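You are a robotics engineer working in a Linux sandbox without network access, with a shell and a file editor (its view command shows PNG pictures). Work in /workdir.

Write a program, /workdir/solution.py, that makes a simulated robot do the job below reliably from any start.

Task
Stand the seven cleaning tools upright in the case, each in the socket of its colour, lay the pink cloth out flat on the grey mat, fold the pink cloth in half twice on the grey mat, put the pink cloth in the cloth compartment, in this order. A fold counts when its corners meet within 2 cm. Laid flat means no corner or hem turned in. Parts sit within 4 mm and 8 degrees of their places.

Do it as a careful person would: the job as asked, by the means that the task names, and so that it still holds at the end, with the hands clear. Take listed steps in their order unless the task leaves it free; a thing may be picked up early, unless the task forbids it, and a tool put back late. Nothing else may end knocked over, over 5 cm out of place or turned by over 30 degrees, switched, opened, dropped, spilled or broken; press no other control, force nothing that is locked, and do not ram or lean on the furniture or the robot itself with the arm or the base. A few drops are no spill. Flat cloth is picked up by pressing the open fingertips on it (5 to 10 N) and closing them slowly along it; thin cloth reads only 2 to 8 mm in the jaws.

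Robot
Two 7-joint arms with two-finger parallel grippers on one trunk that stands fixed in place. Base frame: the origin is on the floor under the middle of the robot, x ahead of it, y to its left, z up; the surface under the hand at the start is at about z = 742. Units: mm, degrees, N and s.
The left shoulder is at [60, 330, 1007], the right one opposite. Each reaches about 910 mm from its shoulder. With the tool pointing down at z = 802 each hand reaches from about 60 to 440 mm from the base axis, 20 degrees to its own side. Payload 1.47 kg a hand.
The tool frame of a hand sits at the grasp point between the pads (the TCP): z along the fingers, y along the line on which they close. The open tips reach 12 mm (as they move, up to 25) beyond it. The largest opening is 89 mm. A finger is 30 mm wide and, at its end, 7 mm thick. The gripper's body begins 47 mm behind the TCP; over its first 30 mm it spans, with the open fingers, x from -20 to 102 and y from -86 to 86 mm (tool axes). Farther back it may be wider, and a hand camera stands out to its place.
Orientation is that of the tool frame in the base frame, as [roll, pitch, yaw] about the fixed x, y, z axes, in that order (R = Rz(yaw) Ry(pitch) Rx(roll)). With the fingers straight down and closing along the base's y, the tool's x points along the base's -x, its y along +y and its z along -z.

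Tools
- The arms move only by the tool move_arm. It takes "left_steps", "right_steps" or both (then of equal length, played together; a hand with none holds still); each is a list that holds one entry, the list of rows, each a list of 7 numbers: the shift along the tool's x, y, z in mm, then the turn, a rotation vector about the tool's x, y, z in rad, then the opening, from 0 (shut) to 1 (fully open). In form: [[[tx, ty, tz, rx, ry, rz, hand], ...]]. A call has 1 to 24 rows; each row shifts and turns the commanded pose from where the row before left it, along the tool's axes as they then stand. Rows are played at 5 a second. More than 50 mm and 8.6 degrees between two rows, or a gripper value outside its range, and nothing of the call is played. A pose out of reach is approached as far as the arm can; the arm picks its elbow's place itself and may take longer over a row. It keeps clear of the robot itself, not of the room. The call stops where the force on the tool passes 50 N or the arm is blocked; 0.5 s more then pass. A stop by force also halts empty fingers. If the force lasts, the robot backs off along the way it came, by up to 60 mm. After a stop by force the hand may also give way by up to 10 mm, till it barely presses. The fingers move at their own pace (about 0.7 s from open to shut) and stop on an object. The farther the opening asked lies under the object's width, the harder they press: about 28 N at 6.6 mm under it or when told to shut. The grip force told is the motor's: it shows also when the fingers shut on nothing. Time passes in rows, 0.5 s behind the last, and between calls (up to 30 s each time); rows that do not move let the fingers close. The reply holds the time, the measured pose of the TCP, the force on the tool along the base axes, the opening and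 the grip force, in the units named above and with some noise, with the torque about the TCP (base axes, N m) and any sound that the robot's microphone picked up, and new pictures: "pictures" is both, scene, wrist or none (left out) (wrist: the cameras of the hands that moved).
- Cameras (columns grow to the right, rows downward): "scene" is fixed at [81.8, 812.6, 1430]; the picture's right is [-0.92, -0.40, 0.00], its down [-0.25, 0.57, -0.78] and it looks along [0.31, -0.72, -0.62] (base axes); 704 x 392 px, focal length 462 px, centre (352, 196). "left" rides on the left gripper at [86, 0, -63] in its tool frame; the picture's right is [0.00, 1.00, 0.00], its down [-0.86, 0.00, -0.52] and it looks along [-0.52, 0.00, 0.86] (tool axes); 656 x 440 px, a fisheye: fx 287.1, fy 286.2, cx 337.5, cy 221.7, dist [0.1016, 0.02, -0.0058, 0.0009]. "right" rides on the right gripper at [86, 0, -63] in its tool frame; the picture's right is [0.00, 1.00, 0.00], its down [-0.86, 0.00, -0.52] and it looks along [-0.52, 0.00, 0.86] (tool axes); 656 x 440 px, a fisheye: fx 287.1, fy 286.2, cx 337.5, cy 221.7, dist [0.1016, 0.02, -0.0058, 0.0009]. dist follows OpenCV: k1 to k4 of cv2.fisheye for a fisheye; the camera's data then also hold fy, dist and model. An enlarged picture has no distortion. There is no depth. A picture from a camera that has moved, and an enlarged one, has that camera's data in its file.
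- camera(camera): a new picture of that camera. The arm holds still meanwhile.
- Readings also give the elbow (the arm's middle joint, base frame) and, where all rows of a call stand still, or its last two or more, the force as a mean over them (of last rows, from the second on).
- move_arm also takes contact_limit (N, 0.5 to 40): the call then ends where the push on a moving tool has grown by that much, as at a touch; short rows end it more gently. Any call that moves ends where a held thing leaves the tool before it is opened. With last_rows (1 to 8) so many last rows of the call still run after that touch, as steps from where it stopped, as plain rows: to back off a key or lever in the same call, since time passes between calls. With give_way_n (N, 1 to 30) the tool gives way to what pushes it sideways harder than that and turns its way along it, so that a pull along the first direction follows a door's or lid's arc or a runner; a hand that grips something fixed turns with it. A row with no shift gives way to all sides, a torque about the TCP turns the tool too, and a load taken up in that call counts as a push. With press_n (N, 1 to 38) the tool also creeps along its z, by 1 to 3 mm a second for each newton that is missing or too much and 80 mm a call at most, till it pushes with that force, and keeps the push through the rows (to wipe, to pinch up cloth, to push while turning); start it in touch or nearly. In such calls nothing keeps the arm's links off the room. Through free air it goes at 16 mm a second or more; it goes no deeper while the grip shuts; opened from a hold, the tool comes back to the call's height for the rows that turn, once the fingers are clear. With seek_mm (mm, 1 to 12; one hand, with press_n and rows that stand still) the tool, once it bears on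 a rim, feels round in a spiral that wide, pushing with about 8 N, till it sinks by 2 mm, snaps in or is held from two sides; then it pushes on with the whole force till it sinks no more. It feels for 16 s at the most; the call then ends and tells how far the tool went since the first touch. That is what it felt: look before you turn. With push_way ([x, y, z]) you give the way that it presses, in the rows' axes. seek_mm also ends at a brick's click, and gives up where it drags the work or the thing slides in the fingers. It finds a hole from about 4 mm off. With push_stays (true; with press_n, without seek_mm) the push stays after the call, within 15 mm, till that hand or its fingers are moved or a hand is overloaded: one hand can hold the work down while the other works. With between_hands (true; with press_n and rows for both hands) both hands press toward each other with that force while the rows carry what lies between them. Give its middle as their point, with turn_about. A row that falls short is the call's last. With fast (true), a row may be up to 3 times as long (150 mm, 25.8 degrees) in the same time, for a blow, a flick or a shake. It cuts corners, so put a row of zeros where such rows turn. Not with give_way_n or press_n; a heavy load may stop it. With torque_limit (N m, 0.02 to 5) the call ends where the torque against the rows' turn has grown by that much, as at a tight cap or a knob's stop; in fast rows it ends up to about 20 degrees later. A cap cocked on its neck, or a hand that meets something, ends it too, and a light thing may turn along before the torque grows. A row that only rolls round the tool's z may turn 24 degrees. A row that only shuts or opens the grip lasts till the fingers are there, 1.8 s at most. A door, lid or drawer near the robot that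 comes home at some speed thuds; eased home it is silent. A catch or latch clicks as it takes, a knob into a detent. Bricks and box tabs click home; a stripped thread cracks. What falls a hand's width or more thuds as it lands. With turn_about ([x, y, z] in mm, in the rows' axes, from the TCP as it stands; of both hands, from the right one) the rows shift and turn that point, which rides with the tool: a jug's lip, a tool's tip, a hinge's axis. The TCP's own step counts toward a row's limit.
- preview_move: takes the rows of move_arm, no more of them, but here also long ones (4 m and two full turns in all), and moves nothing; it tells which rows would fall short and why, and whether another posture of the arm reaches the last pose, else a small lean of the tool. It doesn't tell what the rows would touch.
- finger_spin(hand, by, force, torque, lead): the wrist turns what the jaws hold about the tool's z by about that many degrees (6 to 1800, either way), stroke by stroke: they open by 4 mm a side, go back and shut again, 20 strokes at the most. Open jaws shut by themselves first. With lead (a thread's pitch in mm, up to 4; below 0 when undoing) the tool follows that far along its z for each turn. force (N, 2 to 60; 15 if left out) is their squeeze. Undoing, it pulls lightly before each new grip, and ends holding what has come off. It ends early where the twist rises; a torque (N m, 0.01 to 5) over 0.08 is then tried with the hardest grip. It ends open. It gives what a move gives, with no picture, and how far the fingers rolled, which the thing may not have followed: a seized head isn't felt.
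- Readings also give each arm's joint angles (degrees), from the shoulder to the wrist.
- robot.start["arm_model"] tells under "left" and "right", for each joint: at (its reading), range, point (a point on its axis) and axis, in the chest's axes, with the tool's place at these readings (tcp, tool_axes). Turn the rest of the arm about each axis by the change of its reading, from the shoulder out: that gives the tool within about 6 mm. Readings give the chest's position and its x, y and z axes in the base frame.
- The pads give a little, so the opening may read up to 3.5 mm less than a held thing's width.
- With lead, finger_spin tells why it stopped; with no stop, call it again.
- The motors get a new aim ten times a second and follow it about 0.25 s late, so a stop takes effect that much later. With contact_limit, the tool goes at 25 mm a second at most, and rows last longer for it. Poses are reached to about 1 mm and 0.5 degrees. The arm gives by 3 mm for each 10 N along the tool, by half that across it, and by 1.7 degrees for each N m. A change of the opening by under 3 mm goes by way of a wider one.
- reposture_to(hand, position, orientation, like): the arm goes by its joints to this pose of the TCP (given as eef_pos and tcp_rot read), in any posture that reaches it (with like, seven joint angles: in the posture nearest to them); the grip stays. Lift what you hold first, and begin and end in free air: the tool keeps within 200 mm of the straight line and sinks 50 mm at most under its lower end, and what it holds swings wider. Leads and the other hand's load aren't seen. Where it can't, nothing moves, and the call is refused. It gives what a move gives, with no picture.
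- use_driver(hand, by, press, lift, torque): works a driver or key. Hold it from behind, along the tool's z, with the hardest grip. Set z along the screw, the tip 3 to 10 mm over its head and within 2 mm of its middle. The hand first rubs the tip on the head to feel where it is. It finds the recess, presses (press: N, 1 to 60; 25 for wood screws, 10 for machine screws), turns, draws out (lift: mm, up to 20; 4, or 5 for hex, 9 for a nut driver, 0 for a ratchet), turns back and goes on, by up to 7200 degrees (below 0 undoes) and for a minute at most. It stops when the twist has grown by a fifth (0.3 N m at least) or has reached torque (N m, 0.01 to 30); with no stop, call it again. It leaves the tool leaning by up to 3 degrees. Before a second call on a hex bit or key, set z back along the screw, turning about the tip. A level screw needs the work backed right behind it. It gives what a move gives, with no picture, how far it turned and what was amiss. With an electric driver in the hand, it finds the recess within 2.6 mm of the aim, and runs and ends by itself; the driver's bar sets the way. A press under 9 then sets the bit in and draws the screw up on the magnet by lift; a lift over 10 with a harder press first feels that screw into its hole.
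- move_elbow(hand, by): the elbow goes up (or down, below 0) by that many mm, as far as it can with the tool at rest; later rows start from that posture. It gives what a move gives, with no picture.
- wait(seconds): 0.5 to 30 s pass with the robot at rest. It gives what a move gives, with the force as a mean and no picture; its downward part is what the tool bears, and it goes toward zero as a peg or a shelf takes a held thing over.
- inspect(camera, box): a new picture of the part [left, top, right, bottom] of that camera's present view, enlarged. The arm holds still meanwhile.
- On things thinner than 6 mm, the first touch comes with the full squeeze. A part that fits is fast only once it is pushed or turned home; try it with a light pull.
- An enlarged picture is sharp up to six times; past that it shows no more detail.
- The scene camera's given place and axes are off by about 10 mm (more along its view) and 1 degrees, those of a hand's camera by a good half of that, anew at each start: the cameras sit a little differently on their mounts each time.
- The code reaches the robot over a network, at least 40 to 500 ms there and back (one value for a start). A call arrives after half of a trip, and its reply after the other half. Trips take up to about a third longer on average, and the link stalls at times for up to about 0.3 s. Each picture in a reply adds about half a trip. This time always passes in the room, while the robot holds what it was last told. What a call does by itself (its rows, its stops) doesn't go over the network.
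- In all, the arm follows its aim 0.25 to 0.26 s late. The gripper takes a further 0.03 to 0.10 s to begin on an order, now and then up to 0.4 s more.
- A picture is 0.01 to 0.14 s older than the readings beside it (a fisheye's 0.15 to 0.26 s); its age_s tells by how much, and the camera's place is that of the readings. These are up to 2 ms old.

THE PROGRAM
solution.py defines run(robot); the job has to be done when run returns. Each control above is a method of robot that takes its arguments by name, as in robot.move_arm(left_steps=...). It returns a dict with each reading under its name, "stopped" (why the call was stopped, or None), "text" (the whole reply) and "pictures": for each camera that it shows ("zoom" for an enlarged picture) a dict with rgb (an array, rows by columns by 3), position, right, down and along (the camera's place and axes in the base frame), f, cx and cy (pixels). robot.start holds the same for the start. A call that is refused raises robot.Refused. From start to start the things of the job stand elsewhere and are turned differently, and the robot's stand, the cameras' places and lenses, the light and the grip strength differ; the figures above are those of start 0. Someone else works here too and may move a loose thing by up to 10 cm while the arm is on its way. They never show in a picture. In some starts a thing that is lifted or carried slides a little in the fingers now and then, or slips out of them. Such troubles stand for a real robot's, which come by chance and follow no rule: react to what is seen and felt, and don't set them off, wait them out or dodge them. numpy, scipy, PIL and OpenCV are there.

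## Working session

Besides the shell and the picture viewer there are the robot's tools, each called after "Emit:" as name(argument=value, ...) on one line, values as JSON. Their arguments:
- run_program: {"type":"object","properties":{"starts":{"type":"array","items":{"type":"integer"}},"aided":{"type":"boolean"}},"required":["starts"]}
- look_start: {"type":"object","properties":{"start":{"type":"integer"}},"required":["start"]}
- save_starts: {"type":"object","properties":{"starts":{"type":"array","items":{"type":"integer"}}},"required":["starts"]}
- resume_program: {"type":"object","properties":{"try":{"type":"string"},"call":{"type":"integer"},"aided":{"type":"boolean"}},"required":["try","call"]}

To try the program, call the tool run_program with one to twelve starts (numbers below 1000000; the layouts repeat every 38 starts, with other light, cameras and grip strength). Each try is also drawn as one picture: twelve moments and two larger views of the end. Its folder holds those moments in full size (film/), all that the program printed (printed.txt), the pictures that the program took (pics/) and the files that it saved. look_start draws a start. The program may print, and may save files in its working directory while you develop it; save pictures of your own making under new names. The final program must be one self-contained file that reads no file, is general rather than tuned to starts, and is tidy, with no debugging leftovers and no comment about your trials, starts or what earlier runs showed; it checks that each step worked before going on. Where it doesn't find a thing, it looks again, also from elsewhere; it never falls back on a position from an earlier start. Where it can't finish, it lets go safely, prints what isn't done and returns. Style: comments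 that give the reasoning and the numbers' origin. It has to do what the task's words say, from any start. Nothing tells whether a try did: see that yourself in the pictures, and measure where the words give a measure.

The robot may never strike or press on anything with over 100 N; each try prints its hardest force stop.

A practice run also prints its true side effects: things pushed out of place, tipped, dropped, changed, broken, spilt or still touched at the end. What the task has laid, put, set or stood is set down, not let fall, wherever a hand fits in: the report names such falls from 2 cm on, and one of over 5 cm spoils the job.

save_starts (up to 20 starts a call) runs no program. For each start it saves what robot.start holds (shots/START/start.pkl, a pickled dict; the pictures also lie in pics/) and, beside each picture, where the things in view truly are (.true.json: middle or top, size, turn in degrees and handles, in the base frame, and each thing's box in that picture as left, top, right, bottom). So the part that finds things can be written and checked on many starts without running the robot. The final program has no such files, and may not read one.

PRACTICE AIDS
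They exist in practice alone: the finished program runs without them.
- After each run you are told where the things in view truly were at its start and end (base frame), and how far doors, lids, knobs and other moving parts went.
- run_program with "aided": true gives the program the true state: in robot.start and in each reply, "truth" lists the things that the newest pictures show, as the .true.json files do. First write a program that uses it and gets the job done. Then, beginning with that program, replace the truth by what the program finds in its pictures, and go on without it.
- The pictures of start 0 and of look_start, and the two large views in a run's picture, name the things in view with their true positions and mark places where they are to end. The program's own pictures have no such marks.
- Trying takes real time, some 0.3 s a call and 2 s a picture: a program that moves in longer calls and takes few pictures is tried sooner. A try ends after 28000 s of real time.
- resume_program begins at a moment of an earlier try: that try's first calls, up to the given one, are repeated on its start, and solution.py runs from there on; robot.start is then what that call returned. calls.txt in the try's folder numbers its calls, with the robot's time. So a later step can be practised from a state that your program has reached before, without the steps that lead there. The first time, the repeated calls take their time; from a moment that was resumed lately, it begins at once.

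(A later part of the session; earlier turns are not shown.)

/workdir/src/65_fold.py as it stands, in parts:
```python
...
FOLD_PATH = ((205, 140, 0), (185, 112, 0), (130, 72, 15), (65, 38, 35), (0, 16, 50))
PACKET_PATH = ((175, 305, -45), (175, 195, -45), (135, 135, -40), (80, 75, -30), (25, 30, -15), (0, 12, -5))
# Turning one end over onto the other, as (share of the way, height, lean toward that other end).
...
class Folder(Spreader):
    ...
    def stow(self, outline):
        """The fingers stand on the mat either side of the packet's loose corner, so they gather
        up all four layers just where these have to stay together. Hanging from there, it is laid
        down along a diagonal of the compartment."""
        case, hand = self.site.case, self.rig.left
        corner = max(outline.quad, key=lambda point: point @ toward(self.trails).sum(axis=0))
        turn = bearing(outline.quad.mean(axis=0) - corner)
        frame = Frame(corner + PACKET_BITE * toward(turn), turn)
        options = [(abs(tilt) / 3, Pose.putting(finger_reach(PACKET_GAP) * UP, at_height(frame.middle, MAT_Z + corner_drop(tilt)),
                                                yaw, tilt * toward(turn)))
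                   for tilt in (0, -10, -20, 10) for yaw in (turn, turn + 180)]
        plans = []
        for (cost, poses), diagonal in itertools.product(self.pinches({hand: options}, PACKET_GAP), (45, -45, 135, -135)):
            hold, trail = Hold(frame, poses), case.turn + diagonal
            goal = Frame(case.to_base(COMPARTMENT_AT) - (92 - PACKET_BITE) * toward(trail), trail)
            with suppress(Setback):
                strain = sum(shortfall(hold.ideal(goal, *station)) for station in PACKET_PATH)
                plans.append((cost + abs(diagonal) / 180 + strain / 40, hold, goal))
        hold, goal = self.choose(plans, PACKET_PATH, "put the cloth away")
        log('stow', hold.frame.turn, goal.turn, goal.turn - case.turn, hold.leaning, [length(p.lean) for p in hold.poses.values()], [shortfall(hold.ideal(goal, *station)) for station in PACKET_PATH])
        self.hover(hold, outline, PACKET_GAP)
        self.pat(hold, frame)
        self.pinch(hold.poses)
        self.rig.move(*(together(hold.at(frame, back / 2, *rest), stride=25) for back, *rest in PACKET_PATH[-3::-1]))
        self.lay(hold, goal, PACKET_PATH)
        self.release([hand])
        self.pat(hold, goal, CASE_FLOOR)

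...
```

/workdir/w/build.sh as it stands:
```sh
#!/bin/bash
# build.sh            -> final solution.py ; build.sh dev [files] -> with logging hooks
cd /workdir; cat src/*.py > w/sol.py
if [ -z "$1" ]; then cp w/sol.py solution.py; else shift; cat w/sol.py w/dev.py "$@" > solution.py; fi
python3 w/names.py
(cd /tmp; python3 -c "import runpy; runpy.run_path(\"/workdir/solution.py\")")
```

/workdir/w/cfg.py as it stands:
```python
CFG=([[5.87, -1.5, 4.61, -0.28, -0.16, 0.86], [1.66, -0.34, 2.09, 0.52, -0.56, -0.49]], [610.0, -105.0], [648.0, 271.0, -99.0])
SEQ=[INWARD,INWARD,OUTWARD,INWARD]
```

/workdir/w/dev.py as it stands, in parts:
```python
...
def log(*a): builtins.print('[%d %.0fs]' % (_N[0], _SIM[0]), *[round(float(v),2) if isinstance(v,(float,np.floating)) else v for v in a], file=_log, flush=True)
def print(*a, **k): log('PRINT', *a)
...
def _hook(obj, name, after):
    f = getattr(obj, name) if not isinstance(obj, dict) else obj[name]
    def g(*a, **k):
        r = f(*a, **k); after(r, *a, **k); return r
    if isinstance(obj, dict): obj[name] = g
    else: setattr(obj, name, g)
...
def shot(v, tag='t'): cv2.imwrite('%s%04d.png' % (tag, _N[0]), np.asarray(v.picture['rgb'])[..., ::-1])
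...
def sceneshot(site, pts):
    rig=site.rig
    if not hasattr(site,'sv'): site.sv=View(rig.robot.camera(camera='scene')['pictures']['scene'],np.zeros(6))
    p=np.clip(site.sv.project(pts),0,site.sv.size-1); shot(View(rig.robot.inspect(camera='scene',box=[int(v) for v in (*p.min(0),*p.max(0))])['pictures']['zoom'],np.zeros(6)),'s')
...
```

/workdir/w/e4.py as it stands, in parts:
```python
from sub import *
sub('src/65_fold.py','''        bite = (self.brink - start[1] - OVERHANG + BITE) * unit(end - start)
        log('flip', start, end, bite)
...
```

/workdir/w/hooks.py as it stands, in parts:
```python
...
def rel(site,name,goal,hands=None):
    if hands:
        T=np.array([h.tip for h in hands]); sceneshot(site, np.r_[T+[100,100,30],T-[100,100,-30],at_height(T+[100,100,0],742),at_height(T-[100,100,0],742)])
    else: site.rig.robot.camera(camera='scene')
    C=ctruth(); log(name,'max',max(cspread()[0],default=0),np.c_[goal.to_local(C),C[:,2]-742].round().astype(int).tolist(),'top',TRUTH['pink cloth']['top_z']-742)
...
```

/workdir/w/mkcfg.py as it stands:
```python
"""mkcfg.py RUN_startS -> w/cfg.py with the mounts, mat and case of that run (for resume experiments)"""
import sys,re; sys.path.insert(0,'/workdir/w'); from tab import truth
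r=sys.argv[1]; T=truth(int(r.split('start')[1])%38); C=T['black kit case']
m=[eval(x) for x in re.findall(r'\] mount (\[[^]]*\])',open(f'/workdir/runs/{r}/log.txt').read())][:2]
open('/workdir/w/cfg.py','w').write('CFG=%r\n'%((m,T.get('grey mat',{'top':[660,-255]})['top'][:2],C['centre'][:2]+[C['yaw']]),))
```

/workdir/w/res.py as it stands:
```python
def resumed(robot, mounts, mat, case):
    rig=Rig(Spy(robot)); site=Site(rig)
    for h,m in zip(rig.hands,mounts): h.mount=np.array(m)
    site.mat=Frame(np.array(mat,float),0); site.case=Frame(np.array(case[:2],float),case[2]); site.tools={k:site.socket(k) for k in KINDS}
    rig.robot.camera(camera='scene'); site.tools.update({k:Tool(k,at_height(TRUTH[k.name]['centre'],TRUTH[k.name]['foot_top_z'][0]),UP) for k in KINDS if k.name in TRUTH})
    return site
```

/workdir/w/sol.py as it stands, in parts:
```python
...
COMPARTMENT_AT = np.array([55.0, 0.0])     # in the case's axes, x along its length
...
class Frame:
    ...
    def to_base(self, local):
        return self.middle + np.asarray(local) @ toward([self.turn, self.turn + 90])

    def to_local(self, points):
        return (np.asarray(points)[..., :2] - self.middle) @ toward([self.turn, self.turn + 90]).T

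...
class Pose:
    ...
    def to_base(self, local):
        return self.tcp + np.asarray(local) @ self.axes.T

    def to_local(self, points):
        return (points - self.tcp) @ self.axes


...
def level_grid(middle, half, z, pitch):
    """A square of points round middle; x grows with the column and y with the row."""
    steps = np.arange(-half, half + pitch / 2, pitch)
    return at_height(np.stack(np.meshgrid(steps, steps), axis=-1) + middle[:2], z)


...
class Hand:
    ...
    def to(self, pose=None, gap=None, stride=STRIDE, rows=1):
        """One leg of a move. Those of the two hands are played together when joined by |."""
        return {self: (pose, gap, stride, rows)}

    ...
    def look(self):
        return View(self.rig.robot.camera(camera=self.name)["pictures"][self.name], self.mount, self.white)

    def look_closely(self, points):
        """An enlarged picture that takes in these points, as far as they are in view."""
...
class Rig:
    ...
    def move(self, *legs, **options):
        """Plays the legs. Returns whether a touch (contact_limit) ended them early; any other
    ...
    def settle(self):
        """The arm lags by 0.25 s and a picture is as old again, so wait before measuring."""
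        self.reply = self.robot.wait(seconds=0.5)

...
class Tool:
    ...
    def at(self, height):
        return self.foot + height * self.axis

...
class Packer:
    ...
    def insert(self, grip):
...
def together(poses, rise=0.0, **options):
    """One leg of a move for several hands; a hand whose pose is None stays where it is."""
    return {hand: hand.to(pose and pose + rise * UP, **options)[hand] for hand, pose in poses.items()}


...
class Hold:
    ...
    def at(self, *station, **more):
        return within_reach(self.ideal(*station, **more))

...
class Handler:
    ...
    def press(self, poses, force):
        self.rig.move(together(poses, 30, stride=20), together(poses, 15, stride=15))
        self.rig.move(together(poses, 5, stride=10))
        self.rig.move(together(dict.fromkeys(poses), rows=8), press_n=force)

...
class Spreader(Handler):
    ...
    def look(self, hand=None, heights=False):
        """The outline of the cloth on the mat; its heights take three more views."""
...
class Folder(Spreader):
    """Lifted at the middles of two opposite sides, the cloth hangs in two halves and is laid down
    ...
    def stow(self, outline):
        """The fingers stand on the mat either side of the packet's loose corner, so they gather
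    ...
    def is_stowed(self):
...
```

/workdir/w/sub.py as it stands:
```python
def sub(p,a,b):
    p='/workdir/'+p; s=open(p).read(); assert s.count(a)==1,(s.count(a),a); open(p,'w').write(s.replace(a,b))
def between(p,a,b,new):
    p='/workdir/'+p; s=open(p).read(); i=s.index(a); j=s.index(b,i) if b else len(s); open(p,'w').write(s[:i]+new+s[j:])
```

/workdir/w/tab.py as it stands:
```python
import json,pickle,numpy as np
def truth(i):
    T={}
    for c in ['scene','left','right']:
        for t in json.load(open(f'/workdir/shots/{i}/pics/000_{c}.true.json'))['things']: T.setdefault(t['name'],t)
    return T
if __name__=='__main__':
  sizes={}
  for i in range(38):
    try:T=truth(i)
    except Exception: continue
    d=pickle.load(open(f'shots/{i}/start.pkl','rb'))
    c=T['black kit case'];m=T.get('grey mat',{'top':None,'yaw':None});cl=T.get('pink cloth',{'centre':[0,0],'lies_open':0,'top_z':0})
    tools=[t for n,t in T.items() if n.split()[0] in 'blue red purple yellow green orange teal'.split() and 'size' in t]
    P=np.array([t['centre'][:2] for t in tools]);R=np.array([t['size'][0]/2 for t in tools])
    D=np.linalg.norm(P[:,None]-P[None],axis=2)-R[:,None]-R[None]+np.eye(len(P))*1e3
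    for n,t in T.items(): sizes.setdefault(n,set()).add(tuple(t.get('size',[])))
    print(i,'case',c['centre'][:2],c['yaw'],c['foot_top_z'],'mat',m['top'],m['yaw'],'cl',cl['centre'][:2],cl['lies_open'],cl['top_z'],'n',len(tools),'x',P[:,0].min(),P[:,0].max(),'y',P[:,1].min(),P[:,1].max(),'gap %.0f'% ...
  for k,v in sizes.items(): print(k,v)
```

View /workdir/w/a.png

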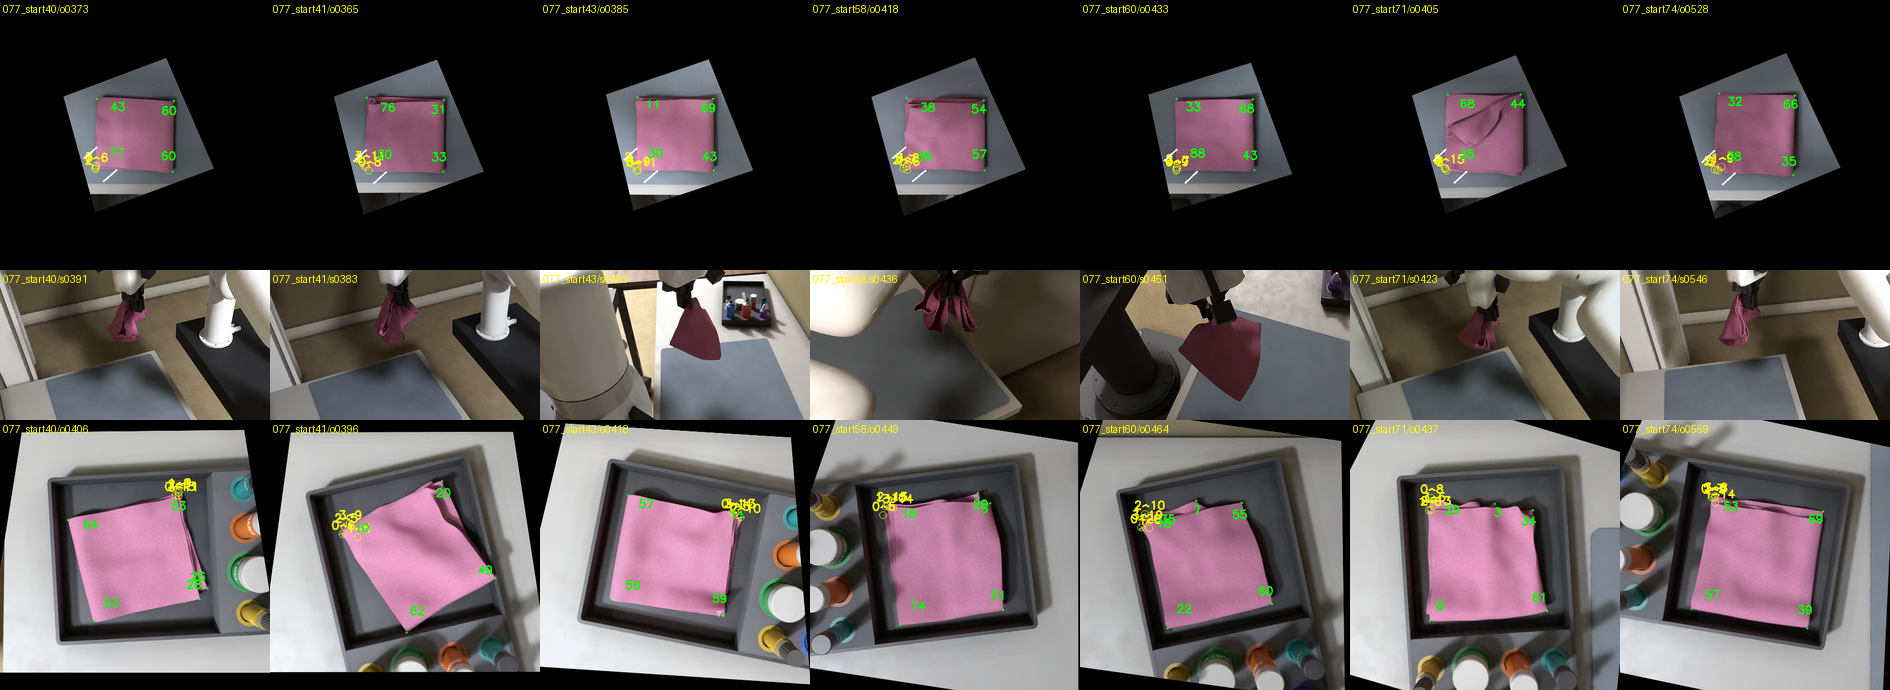

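```bash
cd /workdir; cat > w/exp25.py <<'E'
def run(robot):
    site=resumed(robot,*CFG); f=Folder(site); rig=site.rig; hand=rig.left
    def lay(hold,goal,path):
        for st in PATH:
            rig.move(together(hold.at(goal,*st),stride=20)); rig.settle()
            sceneshot(site,np.r_[level_grid(site.case.to_base(COMPARTMENT_AT),110,750,110).reshape(-1,3),[hand.tip]])
            t=TRUTH['pink cloth']; L=lambda P:np.c_[goal.to_local(P),np.array(P)[:,2]-742].round().astype(int).tolist()
            log('ST',st,L([t['centre']]),L(t['corners']))
    f.lay=lay
    try:
        o=f.look(); f.trails=[180,90]; f.stow(o)
        f.is_stowed()
    except Exception:
        log(traceback.format_exc())
E
python3 w/mkcfg.py 034_start7; echo 'PATH=((110,305,-45),(110,187,-45),(165,184,-45),(160,168,-45),(135,135,-40),(80,75,-30),(25,30,-15),(0,12,-5))' >> w/cfg.py; w/build.sh dev w/cfg.py w/res.py w/hooks.py w/exp25.py
```

```text
(no output)
```

Emit:
resume_program(try="072_start7", call=196, aided=true)

```text
start 7: the program ran to its end; ended at 495 s after 59 calls; force stops 0; side effects: none; picture: runs/079_start7/film.png
truly, at the start (base frame, mm): black kit case middle [618.0, 244.0, 755.0], turned -94.0 degrees; blue screen spray middle [405.0, 447.0, 788.0], turned 42.0 degrees; red air duster middle [441.0, 161.0, 792.0], turned -107.0 degrees; purple dropper bottle middle [427.0, 94.0, 779.0], turned -81.0 degrees; yellow keyboard brush middle [385.0, 283.0, 783.0], turned -88.0 degrees; green gel pot middle [462.0, 235.0, 768.0], turned 141.0 degrees; orange swab tube middle [383.0, 205.0, 782.0], turned 174.0 degrees; teal lens pen middle [472.0, 94.0, 778.0], turned 41.0 degrees; pink cloth middle [587.0, -113.0, 760.0], its own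 corners [[494.0, -69.0, 757.0], [564.0, -99.0, 743.0], [570.0, -166.0, 765.0], [652.0, -12.0, 743.0]], 32% lying open; grey mat top [560.0, -155.0, 742.0], turned -90.0 degrees; cloth compartment top [615.0, 189.0, 746.0], turned -94.0 degrees
truly, at the end (base frame, mm): black kit case middle [618.0, 244.0, 755.0], turned -94.0 degrees; blue screen spray middle [405.0, 447.0, 788.0], turned 42.0 degrees; red air duster middle [441.0, 161.0, 792.0], turned -107.0 degrees; purple dropper bottle middle [427.0, 94.0, 779.0], turned -81.0 degrees; yellow keyboard brush middle [385.0, 283.0, 783.0], turned -88.0 degrees; green gel pot middle [462.0, 235.0, 768.0], turned 141.0 degrees; orange swab tube middle [383.0, 205.0, 782.0], turned 174.0 degrees; teal lens pen middle [472.0, 94.0, 778.0], turned 41.0 degrees; pink cloth middle [609.0, 192.0, 754.0], its own corners [[673.0, 251.0, 756.0], [668.0, 258.0, 747.0], [679.0, 242.0, 747.0], [675.0, 249.0, 751.0]], 24% lying open; grey mat top [560.0, -155.0, 742.0], turned -90.0 degrees; cloth compartment top [615.0, 189.0, 746.0], turned -94.0 degrees
truly, parts that move: light switch rocker turns from -7 (shut) to 7 (open) degrees: 7 at the start, 7 to 7 on the way, 7 at the end
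```

```bash
cd /workdir; grep -E "\] ST|stow|Trace|Error" runs/079*/log.txt | cut -c1-200; python3 w/mont.py 5 380 runs/079*/s0*.png $(ls runs/079*/o0*.png | tail -1)
```

```text
[8 401s] stow -47.22 -139.0 -45.0 1 [np.float64(0.0)] [np.float64(0.0), np.float64(0.0), np.float64(0.0), np.float64(0.0), np.float64(0.0), np.float64(0.0)]
[28 449s] ST (110, 305, -45) [[136, 0, 227]] [[185, -3, 161], [125, 74, 239], [83, 38, 221], [103, -73, 223]]
[31 454s] ST (110, 187, -45) [[133, -1, 104]] [[182, -2, 38], [121, 73, 117], [80, 36, 97], [100, -74, 99]]
[34 457s] ST (165, 184, -45) [[182, 1, 107]] [[156, -79, 107], [186, 71, 112], [133, 59, 112], [144, -74, 103]]
[37 461s] ST (160, 168, -45) [[179, -2, 89]] [[219, -4, 28], [178, 76, 100], [130, 55, 94], [143, -74, 89]]
[40 464s] ST (135, 135, -40) [[162, -8, 64]] [[220, -4, 28], [148, 69, 64], [103, 40, 52], [142, -88, 62]]
[43 468s] ST (80, 75, -30) [[137, -12, 31]] [[141, -101, 40], [218, -5, 38], [126, 59, 12], [73, -14, 57]]
[46 472s] ST (25, 30, -15) [[103, -8, 15]] [[188, -7, 26], [99, 74, 12], [20, -6, 22], [101, -99, 6]]
[49 475s] ST (0, 12, -5) [[82, -4, 13]] [[86, -96, 6], [169, -2, 12], [75, 79, 12], [-2, -11, 5]]
[59 494s] stowed? [134.7 132.  147.  127.2] [2.7 2.9 7.9 3.4] [75.5 83.5]
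[59 494s] STOWED True ([5, 9, 12, 12, 14, 19], [14.0, 5.0, 5.0, 9.0]) [[-66.0, 54.0], [-72.0, 49.0], [-57.0, 61.0], [-64.0, 57.0]]
```

View /workdir/w/a.png

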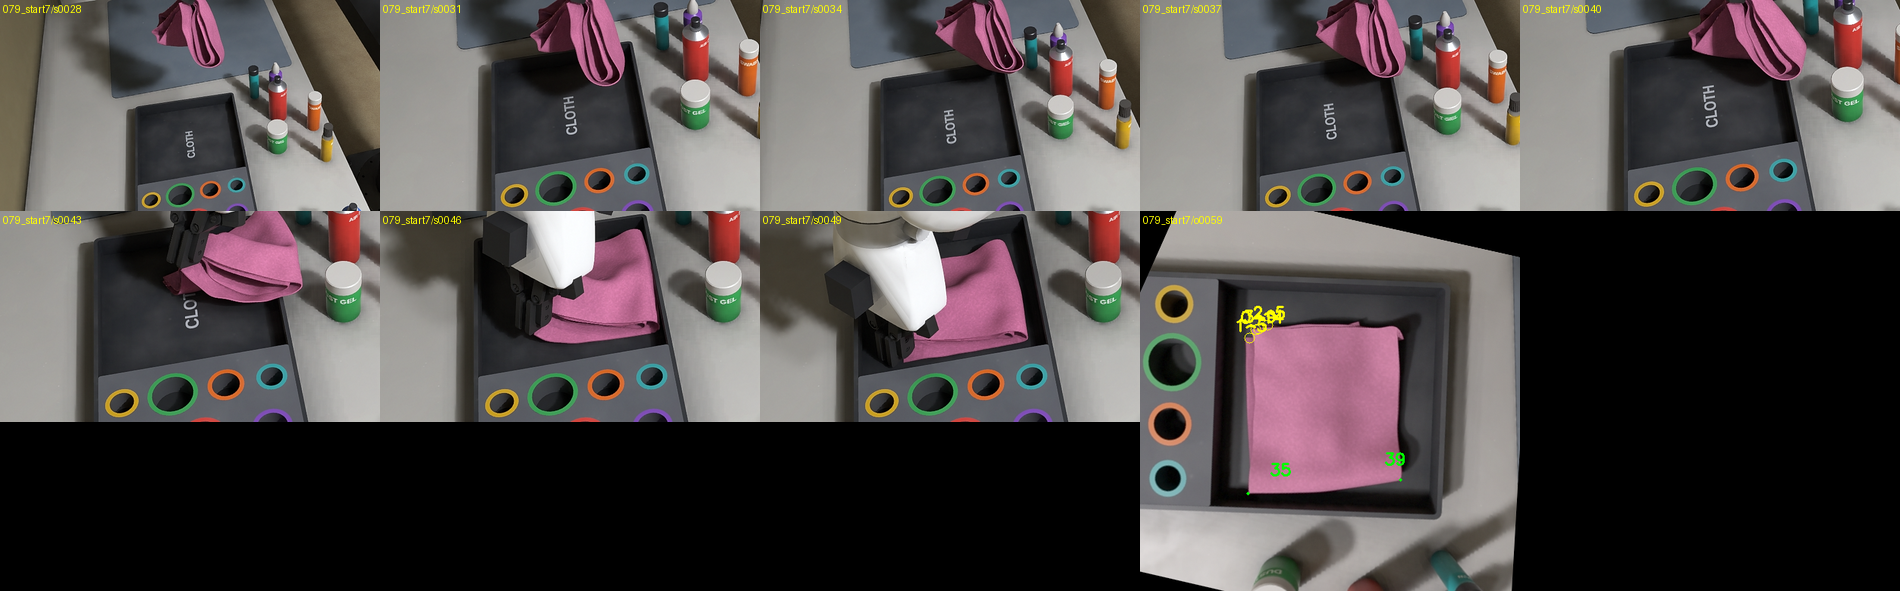

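```bash
cd /workdir; cat > /tmp/e.py <<'E'
import sys; sys.path.insert(0,'/workdir/w')
from sub import sub
sub('src/65_fold.py',"PACKET_PATH = ((175, 305, -45), (175, 195, -45), (135, 135, -40), (80, 75, -30), (25, 30, -15), (0, 12, -5))",
"PACKET_PATH = ((105, 290, -45), (105, 165, -45), (80, 130, -38), (50, 88, -28), (20, 42, -15), (0, 12, -5))")
sub('src/65_fold.py',"hold.at(frame, back / 2, *rest), stride=25) for back, *rest in","hold.at(frame, *station), stride=25) for station in")
E
python3 /tmp/e.py; cat > w/exp25.py <<'E'
def run(robot):
    site=resumed(robot,*CFG); f=Folder(site); rig=site.rig; hand=rig.left
    def near(name):
        hold,goal=_HOLD[0]; rel(site,name,goal); rig.settle(); shot(hand.look_closely(level_grid(goal.to_base((10,0)),40,752,40)))
    _hook(Handler,'lay',lambda *a:near('ST laid')); _hook(Handler,'release',lambda *a:near('ST released'))
    _hook(Folder,'pat',lambda r,s,h,fr,*a:a and near('ST patted'))
    try:
        o=f.look(); f.trails=[180,90]; f.stow(o)
        hold,goal=_HOLD[0]
        P=hold.at(goal,8,8); rig.move(together(P,50,gap=8,rows=4)); f.press(P,3); rel(site,'ST pressing',goal); rig.move(hand.to(gap=34,rows=6),press_n=3); rel(site,'ST opened',goal); rig.move(together(P,40,stride=10),together(P,70,gap=66)); near('ST smoothed')
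        f.is_stowed()
    except Exception:
        log(traceback.format_exc())
E
w/build.sh dev w/cfg.py w/res.py w/hooks.py w/exp25.py
```

```text
(no output)
```

Emit:
resume_program(try="072_start7", call=196, aided=true)

```text
start 7: the program ran to its end; ended at 498 s after 59 calls; force stops 0; side effects: none; picture: runs/080_start7/film.png
truly, at the start (base frame, mm): black kit case middle [618.0, 244.0, 755.0], turned -94.0 degrees; blue screen spray middle [405.0, 447.0, 788.0], turned 42.0 degrees; red air duster middle [441.0, 161.0, 792.0], turned -107.0 degrees; purple dropper bottle middle [427.0, 94.0, 779.0], turned -81.0 degrees; yellow keyboard brush middle [385.0, 283.0, 783.0], turned -88.0 degrees; green gel pot middle [462.0, 235.0, 768.0], turned 141.0 degrees; orange swab tube middle [383.0, 205.0, 782.0], turned 174.0 degrees; teal lens pen middle [472.0, 94.0, 778.0], turned 41.0 degrees; pink cloth middle [587.0, -113.0, 760.0], its own corners [[494.0, -69.0, 757.0], [564.0, -99.0, 743.0], [570.0, -166.0, 765.0], [652.0, -12.0, 743.0]], 32% lying open; grey mat top [560.0, -155.0, 742.0], turned -90.0 degrees; cloth compartment top [615.0, 189.0, 746.0], turned -94.0 degrees
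truly, at the end (base frame, mm): black kit case middle [618.0, 244.0, 755.0], turned -94.0 degrees; blue screen spray middle [405.0, 447.0, 788.0], turned 42.0 degrees; red air duster middle [441.0, 161.0, 792.0], turned -107.0 degrees; purple dropper bottle middle [427.0, 94.0, 779.0], turned -81.0 degrees; yellow keyboard brush middle [385.0, 283.0, 783.0], turned -88.0 degrees; green gel pot middle [462.0, 235.0, 768.0], turned 141.0 degrees; orange swab tube middle [383.0, 205.0, 782.0], turned 174.0 degrees; teal lens pen middle [472.0, 94.0, 778.0], turned 41.0 degrees; pink cloth middle [629.0, 189.0, 752.0], its own corners [[691.0, 242.0, 756.0], [700.0, 233.0, 747.0], [704.0, 231.0, 748.0], [697.0, 234.0, 757.0]], 25% lying open; grey mat top [560.0, -155.0, 742.0], turned -90.0 degrees; cloth compartment top [615.0, 189.0, 746.0], turned -94.0 degrees
truly, parts that move: light switch rocker turns from -7 (shut) to 7 (open) degrees: 7 at the start, 7 to 7 on the way, 7 at the end
```

```bash
cd /workdir; grep -E "\] ST|stowed|pinched|Trace|Error" runs/080*/log.txt | cut -c1-200; python3 w/mont.py 5 380 runs/080*/t0*.png $(ls runs/080*/o0*.png | tail -1)
```

```text
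[24 440s] pinched l 5.7 corner [-0.6  0.3  0.7]
[30 456s] ST laid max 18 [[-3, 0, 25], [-4, -1, 7], [-3, 1, 12], [0, 2, 12]] top 38.0
[35 462s] ST released max 27 [[-6, -2, 33], [-4, -2, 6], [-10, 9, 12], [-6, 7, 25]] top 34.0
[43 474s] ST patted max 18 [[-11, -3, 18], [-12, 6, 5], [-14, 12, 7], [-10, 6, 16]] top 30.0
[50 484s] ST pressing max 16 [[-12, -3, 10], [-14, 8, 5], [-16, 12, 7], [-12, 6, 10]] top 30.0
[52 486s] ST opened max 18 [[-11, 12, 17], [-14, 21, 5], [-17, 26, 6], [-11, 18, 10]] top 30.0
[54 489s] ST smoothed max 18 [[-13, 11, 14], [-14, 23, 5], [-15, 27, 6], [-12, 20, 15]] top 30.0
[59 498s] stowed? [159.7 125.  133.  130.6] [3.5 4.1 7.8 1.4] [85.1 93.6]
[59 498s] STOWED True ([4, 10, 10, 11, 15, 18], [14.0, 5.0, 6.0, 15.0]) [[-58.0, 73.0], [-50.0, 83.0], [-48.0, 87.0], [-51.0, 80.0]]
```

View /workdir/w/a.png

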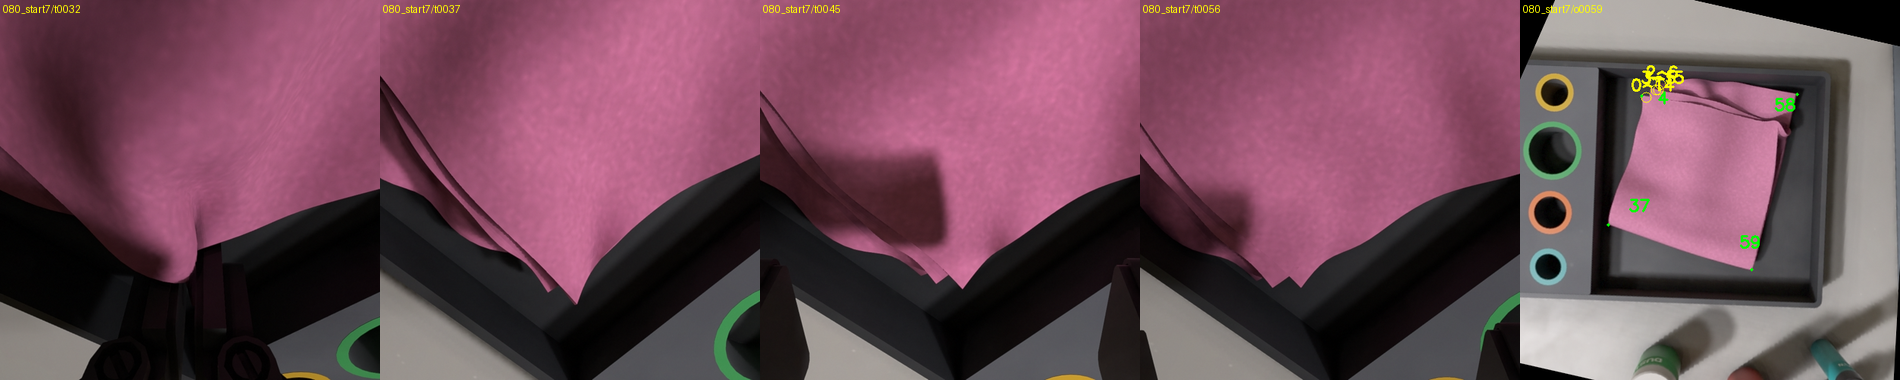

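```bash
cd /workdir; ls runs/077_start63 | grep -v -E "^(o|t|s)0"; grep -E "PRINT|\] grip|inserted|held|case (True|False)" runs/077_start63/log.txt | sed -E 's/ +/ /g; s/\[ /[/g' | cut -c1-110 | head -70
```

```text
calls.txt
film
film.png
log.txt
pics
printed.txt
solution.py
[55 87s] case True 2 [764. 274.7] -171.13
[55 87s] grip green gel pot l 20
[68 115s] case True 7 [765.2 271.7] -171.13
[69 115s] held green gel pot [0.9 0.5 -1.3]
[73 125s] inserted green gel pot [-0.5 -0. 2.3]
[75 128s] grip purple dropper bottle l 38
[77 132s] PRINT Setback: the left arm fell short
[90 150s] case True 2 [764. 274.4] -171.13
[90 150s] grip purple dropper bottle l 38
[104 181s] case True 4 [765.9 271.2] -171.17
[105 181s] held purple dropper bottle [1.2 0.2 2.4]
[109 189s] inserted purple dropper bottle [-0. 1.3 1. ]
[111 193s] grip yellow keyboard brush l 46
[126 219s] case True 4 [765.1 271. ] -171.1
[127 219s] held yellow keyboard brush [-1.6 -1. -0.5]
[132 239s] . e_arm 3 {'press_n': 8, 'seek_mm': 4, 'push_way': [-0.7144726796328035, 5.551115123125783e-17, 0.6
[132 239s] inserted yellow keyboard brush [-2.8 1.1 -1.4]
[134 242s] grip blue screen spray l 46
[151 275s] case True 3 [764.4 271. ] -171.31
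[152 275s] held blue screen spray [-2.2 -0.2 -3.6]
[157 298s] inserted blue screen spray [0.5 -2.2 22.9]
[157 298s] PRINT Setback: the blue screen spray did not go into its socket
[177 331s] case False 2 [764.4 271. ] -171.31
[180 336s] case True 7 [764.8 272.1] -171.29
[180 336s] grip purple dropper bottle l 38
[190 356s] PRINT Setback: the purple dropper bottle is not between the fingers
[205 375s] case True 2 [763.3 275. ] -171.29
[205 375s] grip blue screen spray l 46
[219 406s] case True 3 [764.6 270.8] -171.34
[220 406s] held blue screen spray [-0.1 -0. -1.3]
[224 414s] inserted blue screen spray [0.3 0.9 0.8]
[226 418s] grip teal lens pen l 20
[239 439s] case True 6 [765.5 272.4] -171.33
[240 439s] held teal lens pen [0.1 0.5 -1.1]
[245 462s] inserted teal lens pen [2.6 -4.1 25.9]
[245 462s] PRINT Setback: the teal lens pen did not go into its socket
[260 482s] case True 2 [763.3 275. ] -171.33
[260 482s] grip orange swab tube l 20
[273 505s] case True 5 [765.4 272. ] -171.24
[274 505s] held orange swab tube [0.2 -0.5 -0.8]
[278 515s] inserted orange swab tube [0. 0.7 0.3]
[280 518s] grip red air duster l 38
[294 541s] case True 3 [764.7 271.3] -171.27
[295 541s] held red air duster None
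[295 541s] PRINT Setback: the red air duster has shifted too far in the fingers
[314 575s] case True 1 [763.1 274.3] -171.27
[314 575s] grip red air duster l 38
[328 602s] case True 2 [764.8 271.3] -171.27
[329 602s] held red air duster None
[329 602s] PRINT Setback: the red air duster has shifted too far in the fingers
[348 635s] case True 1 [763.3 274.3] -171.27
[348 635s] grip red air duster l 38
[362 663s] case True 3 [764.9 271.4] -171.36
[363 663s] held red air duster None
[363 663s] PRINT Setback: the red air duster has shifted too far in the fingers
[382 695s] case True 1 [763.3 274.4] -171.36
[382 695s] grip red air duster l 38
[397 725s] case True 2 [764.9 271.4] -171.36
[398 725s] held red air duster [2.4 0.3 3.2]
[402 733s] inserted red air duster [0.3 0.4 5.6]
[418 756s] case False 1 [764.9 271.4] -171.36
[421 761s] case True 6 [764.8 272.3] -171.34
[430 776s] case True 6 [765.9 273.5] -171.3
[443 802s] case True 1 [762.9 274.9] -171.3
[452 816s] case True 6 [765.7 273.3] -171.27
[465 842s] case True 1 [762.7 274.9] -171.27
[474 856s] case True 6 [765.9 273.4] -171.27
[487 880s] case True 1 [762.9 274.9] -171.27
[496 894s] case True 6 [765.8 273.6] -171.29
[509 918s] case True 1 [762.8 274.7] -171.29
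```

```bash
cd /workdir; cat src/32_toolsee.py
```

```text
# ------------------------------------------------------------------------------------------
# Seeing the tools
# ------------------------------------------------------------------------------------------
@dataclass(frozen=True)
class Tool:
    """Where a tool is. With arrays for foot and axis it stands for many guesses at once."""
    kind: Kind
    foot: np.ndarray        # the middle of its underside
    axis: np.ndarray

    @property
    def upright(self):
        return self.axis[2] > 0.9

    @property
    def frame(self):
        return Frame(self.foot[:2], 0.0 if self.upright else bearing(self.axis))

    def at(self, height):
        return self.foot + height * self.axis

    def carried(self, start, end):
        """Where it is once the hand that holds it has gone from one pose to the other."""
        return Tool(self.kind, end.to_base(start.to_local(self.foot)), end.axes @ start.axes.T @ self.axis)

    def distance(self, points):
        kind, offsets = self.kind, points - self.foot
        along = offsets @ self.axis
        aside = length(offsets - along[:, None] * self.axis)
        # Caps jut out a little; on a shoulder sits a low cone, and then a neck of up to 8.5 mm.
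        return np.minimum(outside(aside - kind.radius - 0.5, -along, along - min(kind.shoulder + 6, kind.height)),
                          outside(aside - 8.5, -along, along - kind.height))

    def surface(self, eye, heights, angles, beyond=0.0):
        """Points on its side (or that far beyond), at angles from the line that faces the eye."""
        across = unit(np.cross(self.axis, eye - self.foot))
        frame = np.stack(np.broadcast_arrays(np.cross(across, self.axis), across, self.axis), axis=-2)
        local = [[*(self.kind.radius + beyond) * toward(angle), height]
                 for height in heights for angle in angles]
        return self.foot[..., None, :] + np.array(local) @ frame

    def hull(self, beyond=0.0):
        heights = np.linspace(-beyond, self.kind.height + beyond, 9)
        return self.surface(np.zeros(3), heights, range(0, 360, 30), beyond)

    def likeness(self, view, match, lowest=0.0):
        """From 0 to 1: how well the colour in a picture fills this body, and ends at its edges."""
        body, eye = self.kind.body, view.position
        heights = np.linspace(lowest + 5, body - 5, 6)

        def colour(*where):
            return view.sample(match, self.surface(eye, *where)).mean(axis=-1)

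        spill = (2 * colour(heights, (-90, 90), 4) + colour([lowest - 9], (-25, 0, 25), 4)
                 + colour([self.kind.height - 4], [0], -self.kind.radius)) / 4
        # Seen from its end, the side is too narrow to tell anything.
        side_on = length(np.cross(unit(eye - self.at(body / 2)), self.axis))
        return np.maximum(colour(heights, (-45, 0, 45)) - 1.5 * spill, 0) * np.clip(side_on / 0.15 - 1, 0, 1)

    def edges(self, eye):
        """Points on the edges that the eye sees, and for each a direction along its edge."""
        rims = ((self.kind.radius, 1.0), *self.kind.rims)
        aside = length(np.cross(eye - self.foot, self.axis))
        points, further = [], []
        for (radius, height), (next_radius, next_height) in zip(rims, (*rims[1:], (0, 0))):
            beyond = radius - self.kind.radius
            arc = np.linspace(-70, 70, 15) if next_radius else np.arange(0, 360, 15)
            points.append(self.surface(eye, [height], arc, beyond))
            further.append(self.surface(eye, [height], arc + 1, beyond))
            if abs(next_radius - radius) < 0.5:     # a straight side, with its two outlines
                grazing = np.degrees(np.arccos(min(radius / aside, 0.9)))
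                heights = np.arange(height + 2, next_height - 1, 3)
                points.append(self.surface(eye, heights, (-grazing, grazing), beyond))
                further.append(points[-1] + self.axis)
        return np.concatenate(points), np.concatenate(further) - np.concatenate(points)


def fit_tool(view, place, doubts):
    """The tool's exact pose in a close picture, or None if it is not there. place(x) gives the
    pose for a few numbers x, each of which is mostly within its doubt of zero. The pose is
    the one whose edges cross the most contrast, searched in ever finer grids."""
    eye, count = view.position, len(doubts)
    kind = place(np.zeros(count)).kind
    channels = cv2.split(np.log(cv2.GaussianBlur(view.rgb, (0, 0), 1.0) + 25))
    grid = np.array(list(itertools.product(np.linspace(-1, 1, {2: 41, 3: 21, 4: 13}[count]), repeat=count)))
    x = np.zeros(count)
    for reach in (12.0, 4.0, 1.5, 0.5):
        points, along = place(x).edges(eye)
        across = unit(np.cross(eye - points, along))
        steps = np.arange(-2 * reach - 1, 2 * reach + 1, 0.1)
        lines = points[:, None] + steps[:, None] * across[:, None]
        slopes = [gaussian_filter1d(view.sample(channel, lines), 2, order=1) / 0.1 for channel in channels]
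        contrast = np.tanh(np.linalg.norm(slopes, axis=0) / 0.5)     # so that no edge outshouts the rest
        contrast = gaussian_filter1d(maximum_filter1d(contrast, 1 + 2 * int(reach / 2)), reach / 2)
        # How far each edge moves with each number; the grid is spread evenly over such moves.
        rates = np.stack([np.sum((place(x + step).edges(eye)[0] - points) * across, axis=1)
                          for step in np.eye(count)])
        spread = rates @ rates.T / len(points) + 0.16 * np.eye(count)
        changes = reach * grid @ np.linalg.inv(np.linalg.cholesky(spread))
        cells = np.clip(np.rint((changes @ rates - steps[0]) / 0.1).astype(int), 0, len(steps) - 1)
        scores = contrast[np.arange(len(points)), cells].mean(axis=1)
        scores -= 0.025 * np.sum(np.log1p(((x + changes) / doubts) ** 2), axis=1)
        x = x + changes[np.argmax(scores)]
    log('    fit', x, scores.max(), place(x).likeness(view, colour_match(view.rgb, kind)))
    # A tool scores about 0.7 and clutter 0.3; the right colour, where it shows, adds to that.
    return place(x) if scores.max() + 0.2 * place(x).likeness(view, colour_match(view.rgb, kind)) > 0.45 else None


def refit_tool(view, tool):
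    """A tool that stands or lies where it was, give or take a centimetre, or None."""
    if tool.upright:
        return fit_tool(view, lambda x: Tool(tool.kind, tool.foot + [*x, 0], UP), (10, 10))
    half = tool.kind.body / 2

    def place(x):
        axis = at_height(toward(bearing(tool.axis) + x[2]), 0)
        return Tool(tool.kind, tool.at(half) + [x[0], x[1], 0] - half * axis, axis)

    return fit_tool(view, place, (10, 10, 15))


def refit_held(view, tool, pose):
    """A held tool as it really sits: between flat pads it can slide and pivot, and across
    them it seems a little off by what is left of the camera's error."""
    pivot = (pose.to_base(TIP) - tool.foot) @ tool.axis

    def place(x):
        axis = Rotation.from_rotvec(x[3] * pose.axes[:, 1], degrees=True).apply(tool.axis)
        return Tool(tool.kind, tool.at(pivot) + pose.axes @ x[:3] - pivot * axis, axis)

    return fit_tool(view, place, (1, 1.5, 3, 1))
```

```bash
cd /workdir; f=runs/077_start63/log.txt; grep -E "\] mount" $f | cut -c1-260; grep -E "^\[(76|77|129|130|131|132|155|156|157|243|244|245) " $f | sed -E 's/ +/ /g; s/\[ /[/g; s/\{[^}]*\}//' | cut -c1-260; grep -E "^\[(177|180|418|421|443|509) .*spot" $f | sed -E 's/ +/ /g; s/\[ /[/g' | awk '{printf "%s %s %s %s %s; ", $1,$4,$(NF-2),$(NF-1),$NF} NR%7==0{print ""}'; grep -E "^\[(295|329|363|398) .*fit" $f; python3 - <<'E'
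import sys; sys.path.insert(0,'/workdir/w')
from tab import truth
import numpy as np
r=[]
for s in range(38):
    C=truth(s)['black kit case']; a=np.radians(C['yaw']); p=np.array(C['centre'][:2])-95*np.array([np.cos(a),np.sin(a)])
    r.append((int(np.hypot(p[0]-60,p[1]-330)),s,int(C['yaw'])))
print(sorted(r)); print(truth(25)['black kit case'])
E
```

```text
[24 40s] mount [3.71, 4.47, -3.21, 0.44, -0.25, 0.17] [765.5 271.8] -171.13 err [0.15, 0.15, 0.17, 0.12, 0.16] [7, 7, 7, 7, 7]
[38 65s] mount [1.9, -3.96, -2.51, 0.84, -0.08, -0.33] [766.3 272.3] -171.7 err [0.1, 0.09, 0.06, 0.09] [7, 7, 7, 7]
[76 130s] . elbow 0 1r L [826.3 261.4 856. ] F[1.2 -0.7 0.4] g46.4/0 J[-4 56 17 60 -18 46 8] 
[77 132s] . e_arm 8 1r L [826.1 259.9 1018.8] F[0.1 0.5 0.4] g46.4/0 J[2 60 16 25 -15 76 4] 
[77 132s] PRINT Setback: the left arm fell short
[129 222s] . e_arm 1 1r L [833.6 201.4 839.4] F[0.1 1.1 0.2] g19.9/28 J[8 69 30 46 -78 67 96] 
[130 223s] . e_arm 1 1r L [834.7 201.5 834.7] F[0. 0.4 0.5] g19.9/28 J[8 70 29 44 -78 68 96] 
[131 225s] . e_arm 20  2r L [835.2 201.2 826.3] F[-0.1 1. 0.1] g19.9/28 J[8 71 29 44 -78 67 96] stopped in row 8 (left hand): the force on the tool changed by as much as was asked; the commanded pose now li
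[132 239s] . e_arm 3  14r L [831. 202.1 802.6] F[-0.7 0.4 0.8] M[-1 1 -2] rot[46.1 0.5] g19.9/28 J[8 70 26 49 -78 63 100] stopped in row 3 (left hand): it sank and bears again, or is held from two sides; the commanded pose is now th
[132 239s] inserted yellow keyboard brush [-2.8 1.1 -1.4]
[155 279s] . e_arm 1 1r L [877.2 224.8 844.7] F[0. -1.1 -0.9] g31.4/27 J[17 60 -16 69 -21 6 42] 
[156 281s] . e_arm 20  2r L [878.3 226.6 837.8] F[-0.6 -0.8 0.7] g31.4/28 J[17 61 -17 69 -21 5 43] stopped in row 7 (left hand): the force on the tool changed by as much as was asked; the commanded pose now li
[157 298s] . e_arm 3  18r L [877.9 223.6 836.6] F[1.2 3.4 7.5] M[9 34 0] rot[49.7 -0.1] g31.4/27 J[22 62 -24 68 -19 7 48] 
[157 298s] inserted blue screen spray [0.5 -2.2 22.9]
[157 298s] PRINT Setback: the blue screen spray did not go into its socket
[243 443s] . e_arm 1 1r L [815.5 351.1 850.5] F[-0.1 -0.5 0.4] g19.5/25 J[7 52 -15 66 16 43 -8] 
[244 445s] . e_arm 19  2r L [816.8 351.3 847. ] F[-1. 0. 5.1] g9.0/0 J[7 53 -14 66 17 43 -8] stopped in row 7 (left hand): the force on the tool changed by as much as was asked; the commanded pose now li
[245 462s] . e_arm 3  16r L [817.4 347.1 846.8] F[-1.1 1.2 8.1] M[12 3 2] rot[20.5 -0.1] g11.6/0 J[8 53 -15 66 16 42 -8] 
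[245 462s] inserted teal lens pen [2.6 -4.1 25.9]
[245 462s] PRINT Setback: the teal lens pen did not go into its socket
[180 green -0.2 0. ]; [180 purple [-9.7 2.8 24.5]; [180 yellow -0.6 0. ]; [180 blue [-1.7 -6.2 0.5]; [180 teal -0.2 0. ]; [180 orange -1.2 0. ]; [180 red [-3.7 0.8 0.5]; 
[421 green -0.1 0. ]; [421 purple bottle 4 None; [421 yellow -0.5 0. ]; [421 blue [-1.3 0.4 0.5]; [421 teal -0.1 0. ]; [421 orange -1.6 0. ]; [421 red [-0.6 -0.3 0.5]; 
[443 green 2.6 0. ]; [443 purple bottle 4 None; [443 yellow 2.2 0. ]; [443 blue [-3.2 3.1 0.5]; [443 teal 2.6 0. ]; [443 orange 1.1 0. ]; [443 red [-2.5 2.4 0.5]; 
[509 green 2.4 0. ]; [509 purple [-3. 2.4 0.5]; [509 yellow 1.9 0. ]; [509 blue [-3.2 2.9 0.5]; [509 teal 2.3 0. ]; [509 orange 0.8 0. ]; [509 red [-2.6 2.1 0.5]; 
[295 541s]     fit [-0.3  0.4 -0.2 -0.3] 0.35 0.0
[329 602s]     fit [ 0.1  0.1 -0.3 -0.7] 0.39 0.0
[363 663s]     fit [ 0.   0.2 -0.8  0. ] 0.39 0.0
[398 725s]     fit [-0.6  0.3  1.   3.6] 0.5 0.0
[(414, 0, 2), (416, 13, 76), (449, 34, 16), (467, 30, 16), (478, 18, 71), (495, 9, -75), (496, 6, -20), (497, 33, 3), (505, 29, 17), (507, 1, -17), (507, 23, -90), (516, 15, -24), (521, 3, 13), (525, 21, 31), (527, 20, -83), (536, 14, -40), (542, 17, -41), (545, 26, 34), (549, 32, 94), (564, 7, -94), (581, 24, -18), (588, 12, -111), (597, 4, 44), (598, 8, -88), (603, 36, -99), (607, 31, 91), (609, 22, 12), (619, 37, -113), (632, 2, 95), (647, 19, 119), (650, 28, -159), (651, 10, -108), (663, 5, 79), (686, 27, 97), (702, 35, 176), (726, 11, -96), (737, 16, 101), (801, 25, -172)]
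{'name': 'black kit case', 'centre': [766.0, 273.0, 755.0], 'size': [298.0, 188.0, 30.0], 'yaw': -172.0, 'tilt': 0, 'foot_top_z': [740.0, 770.0], 'box': [373, 129, 492, 183]}
```

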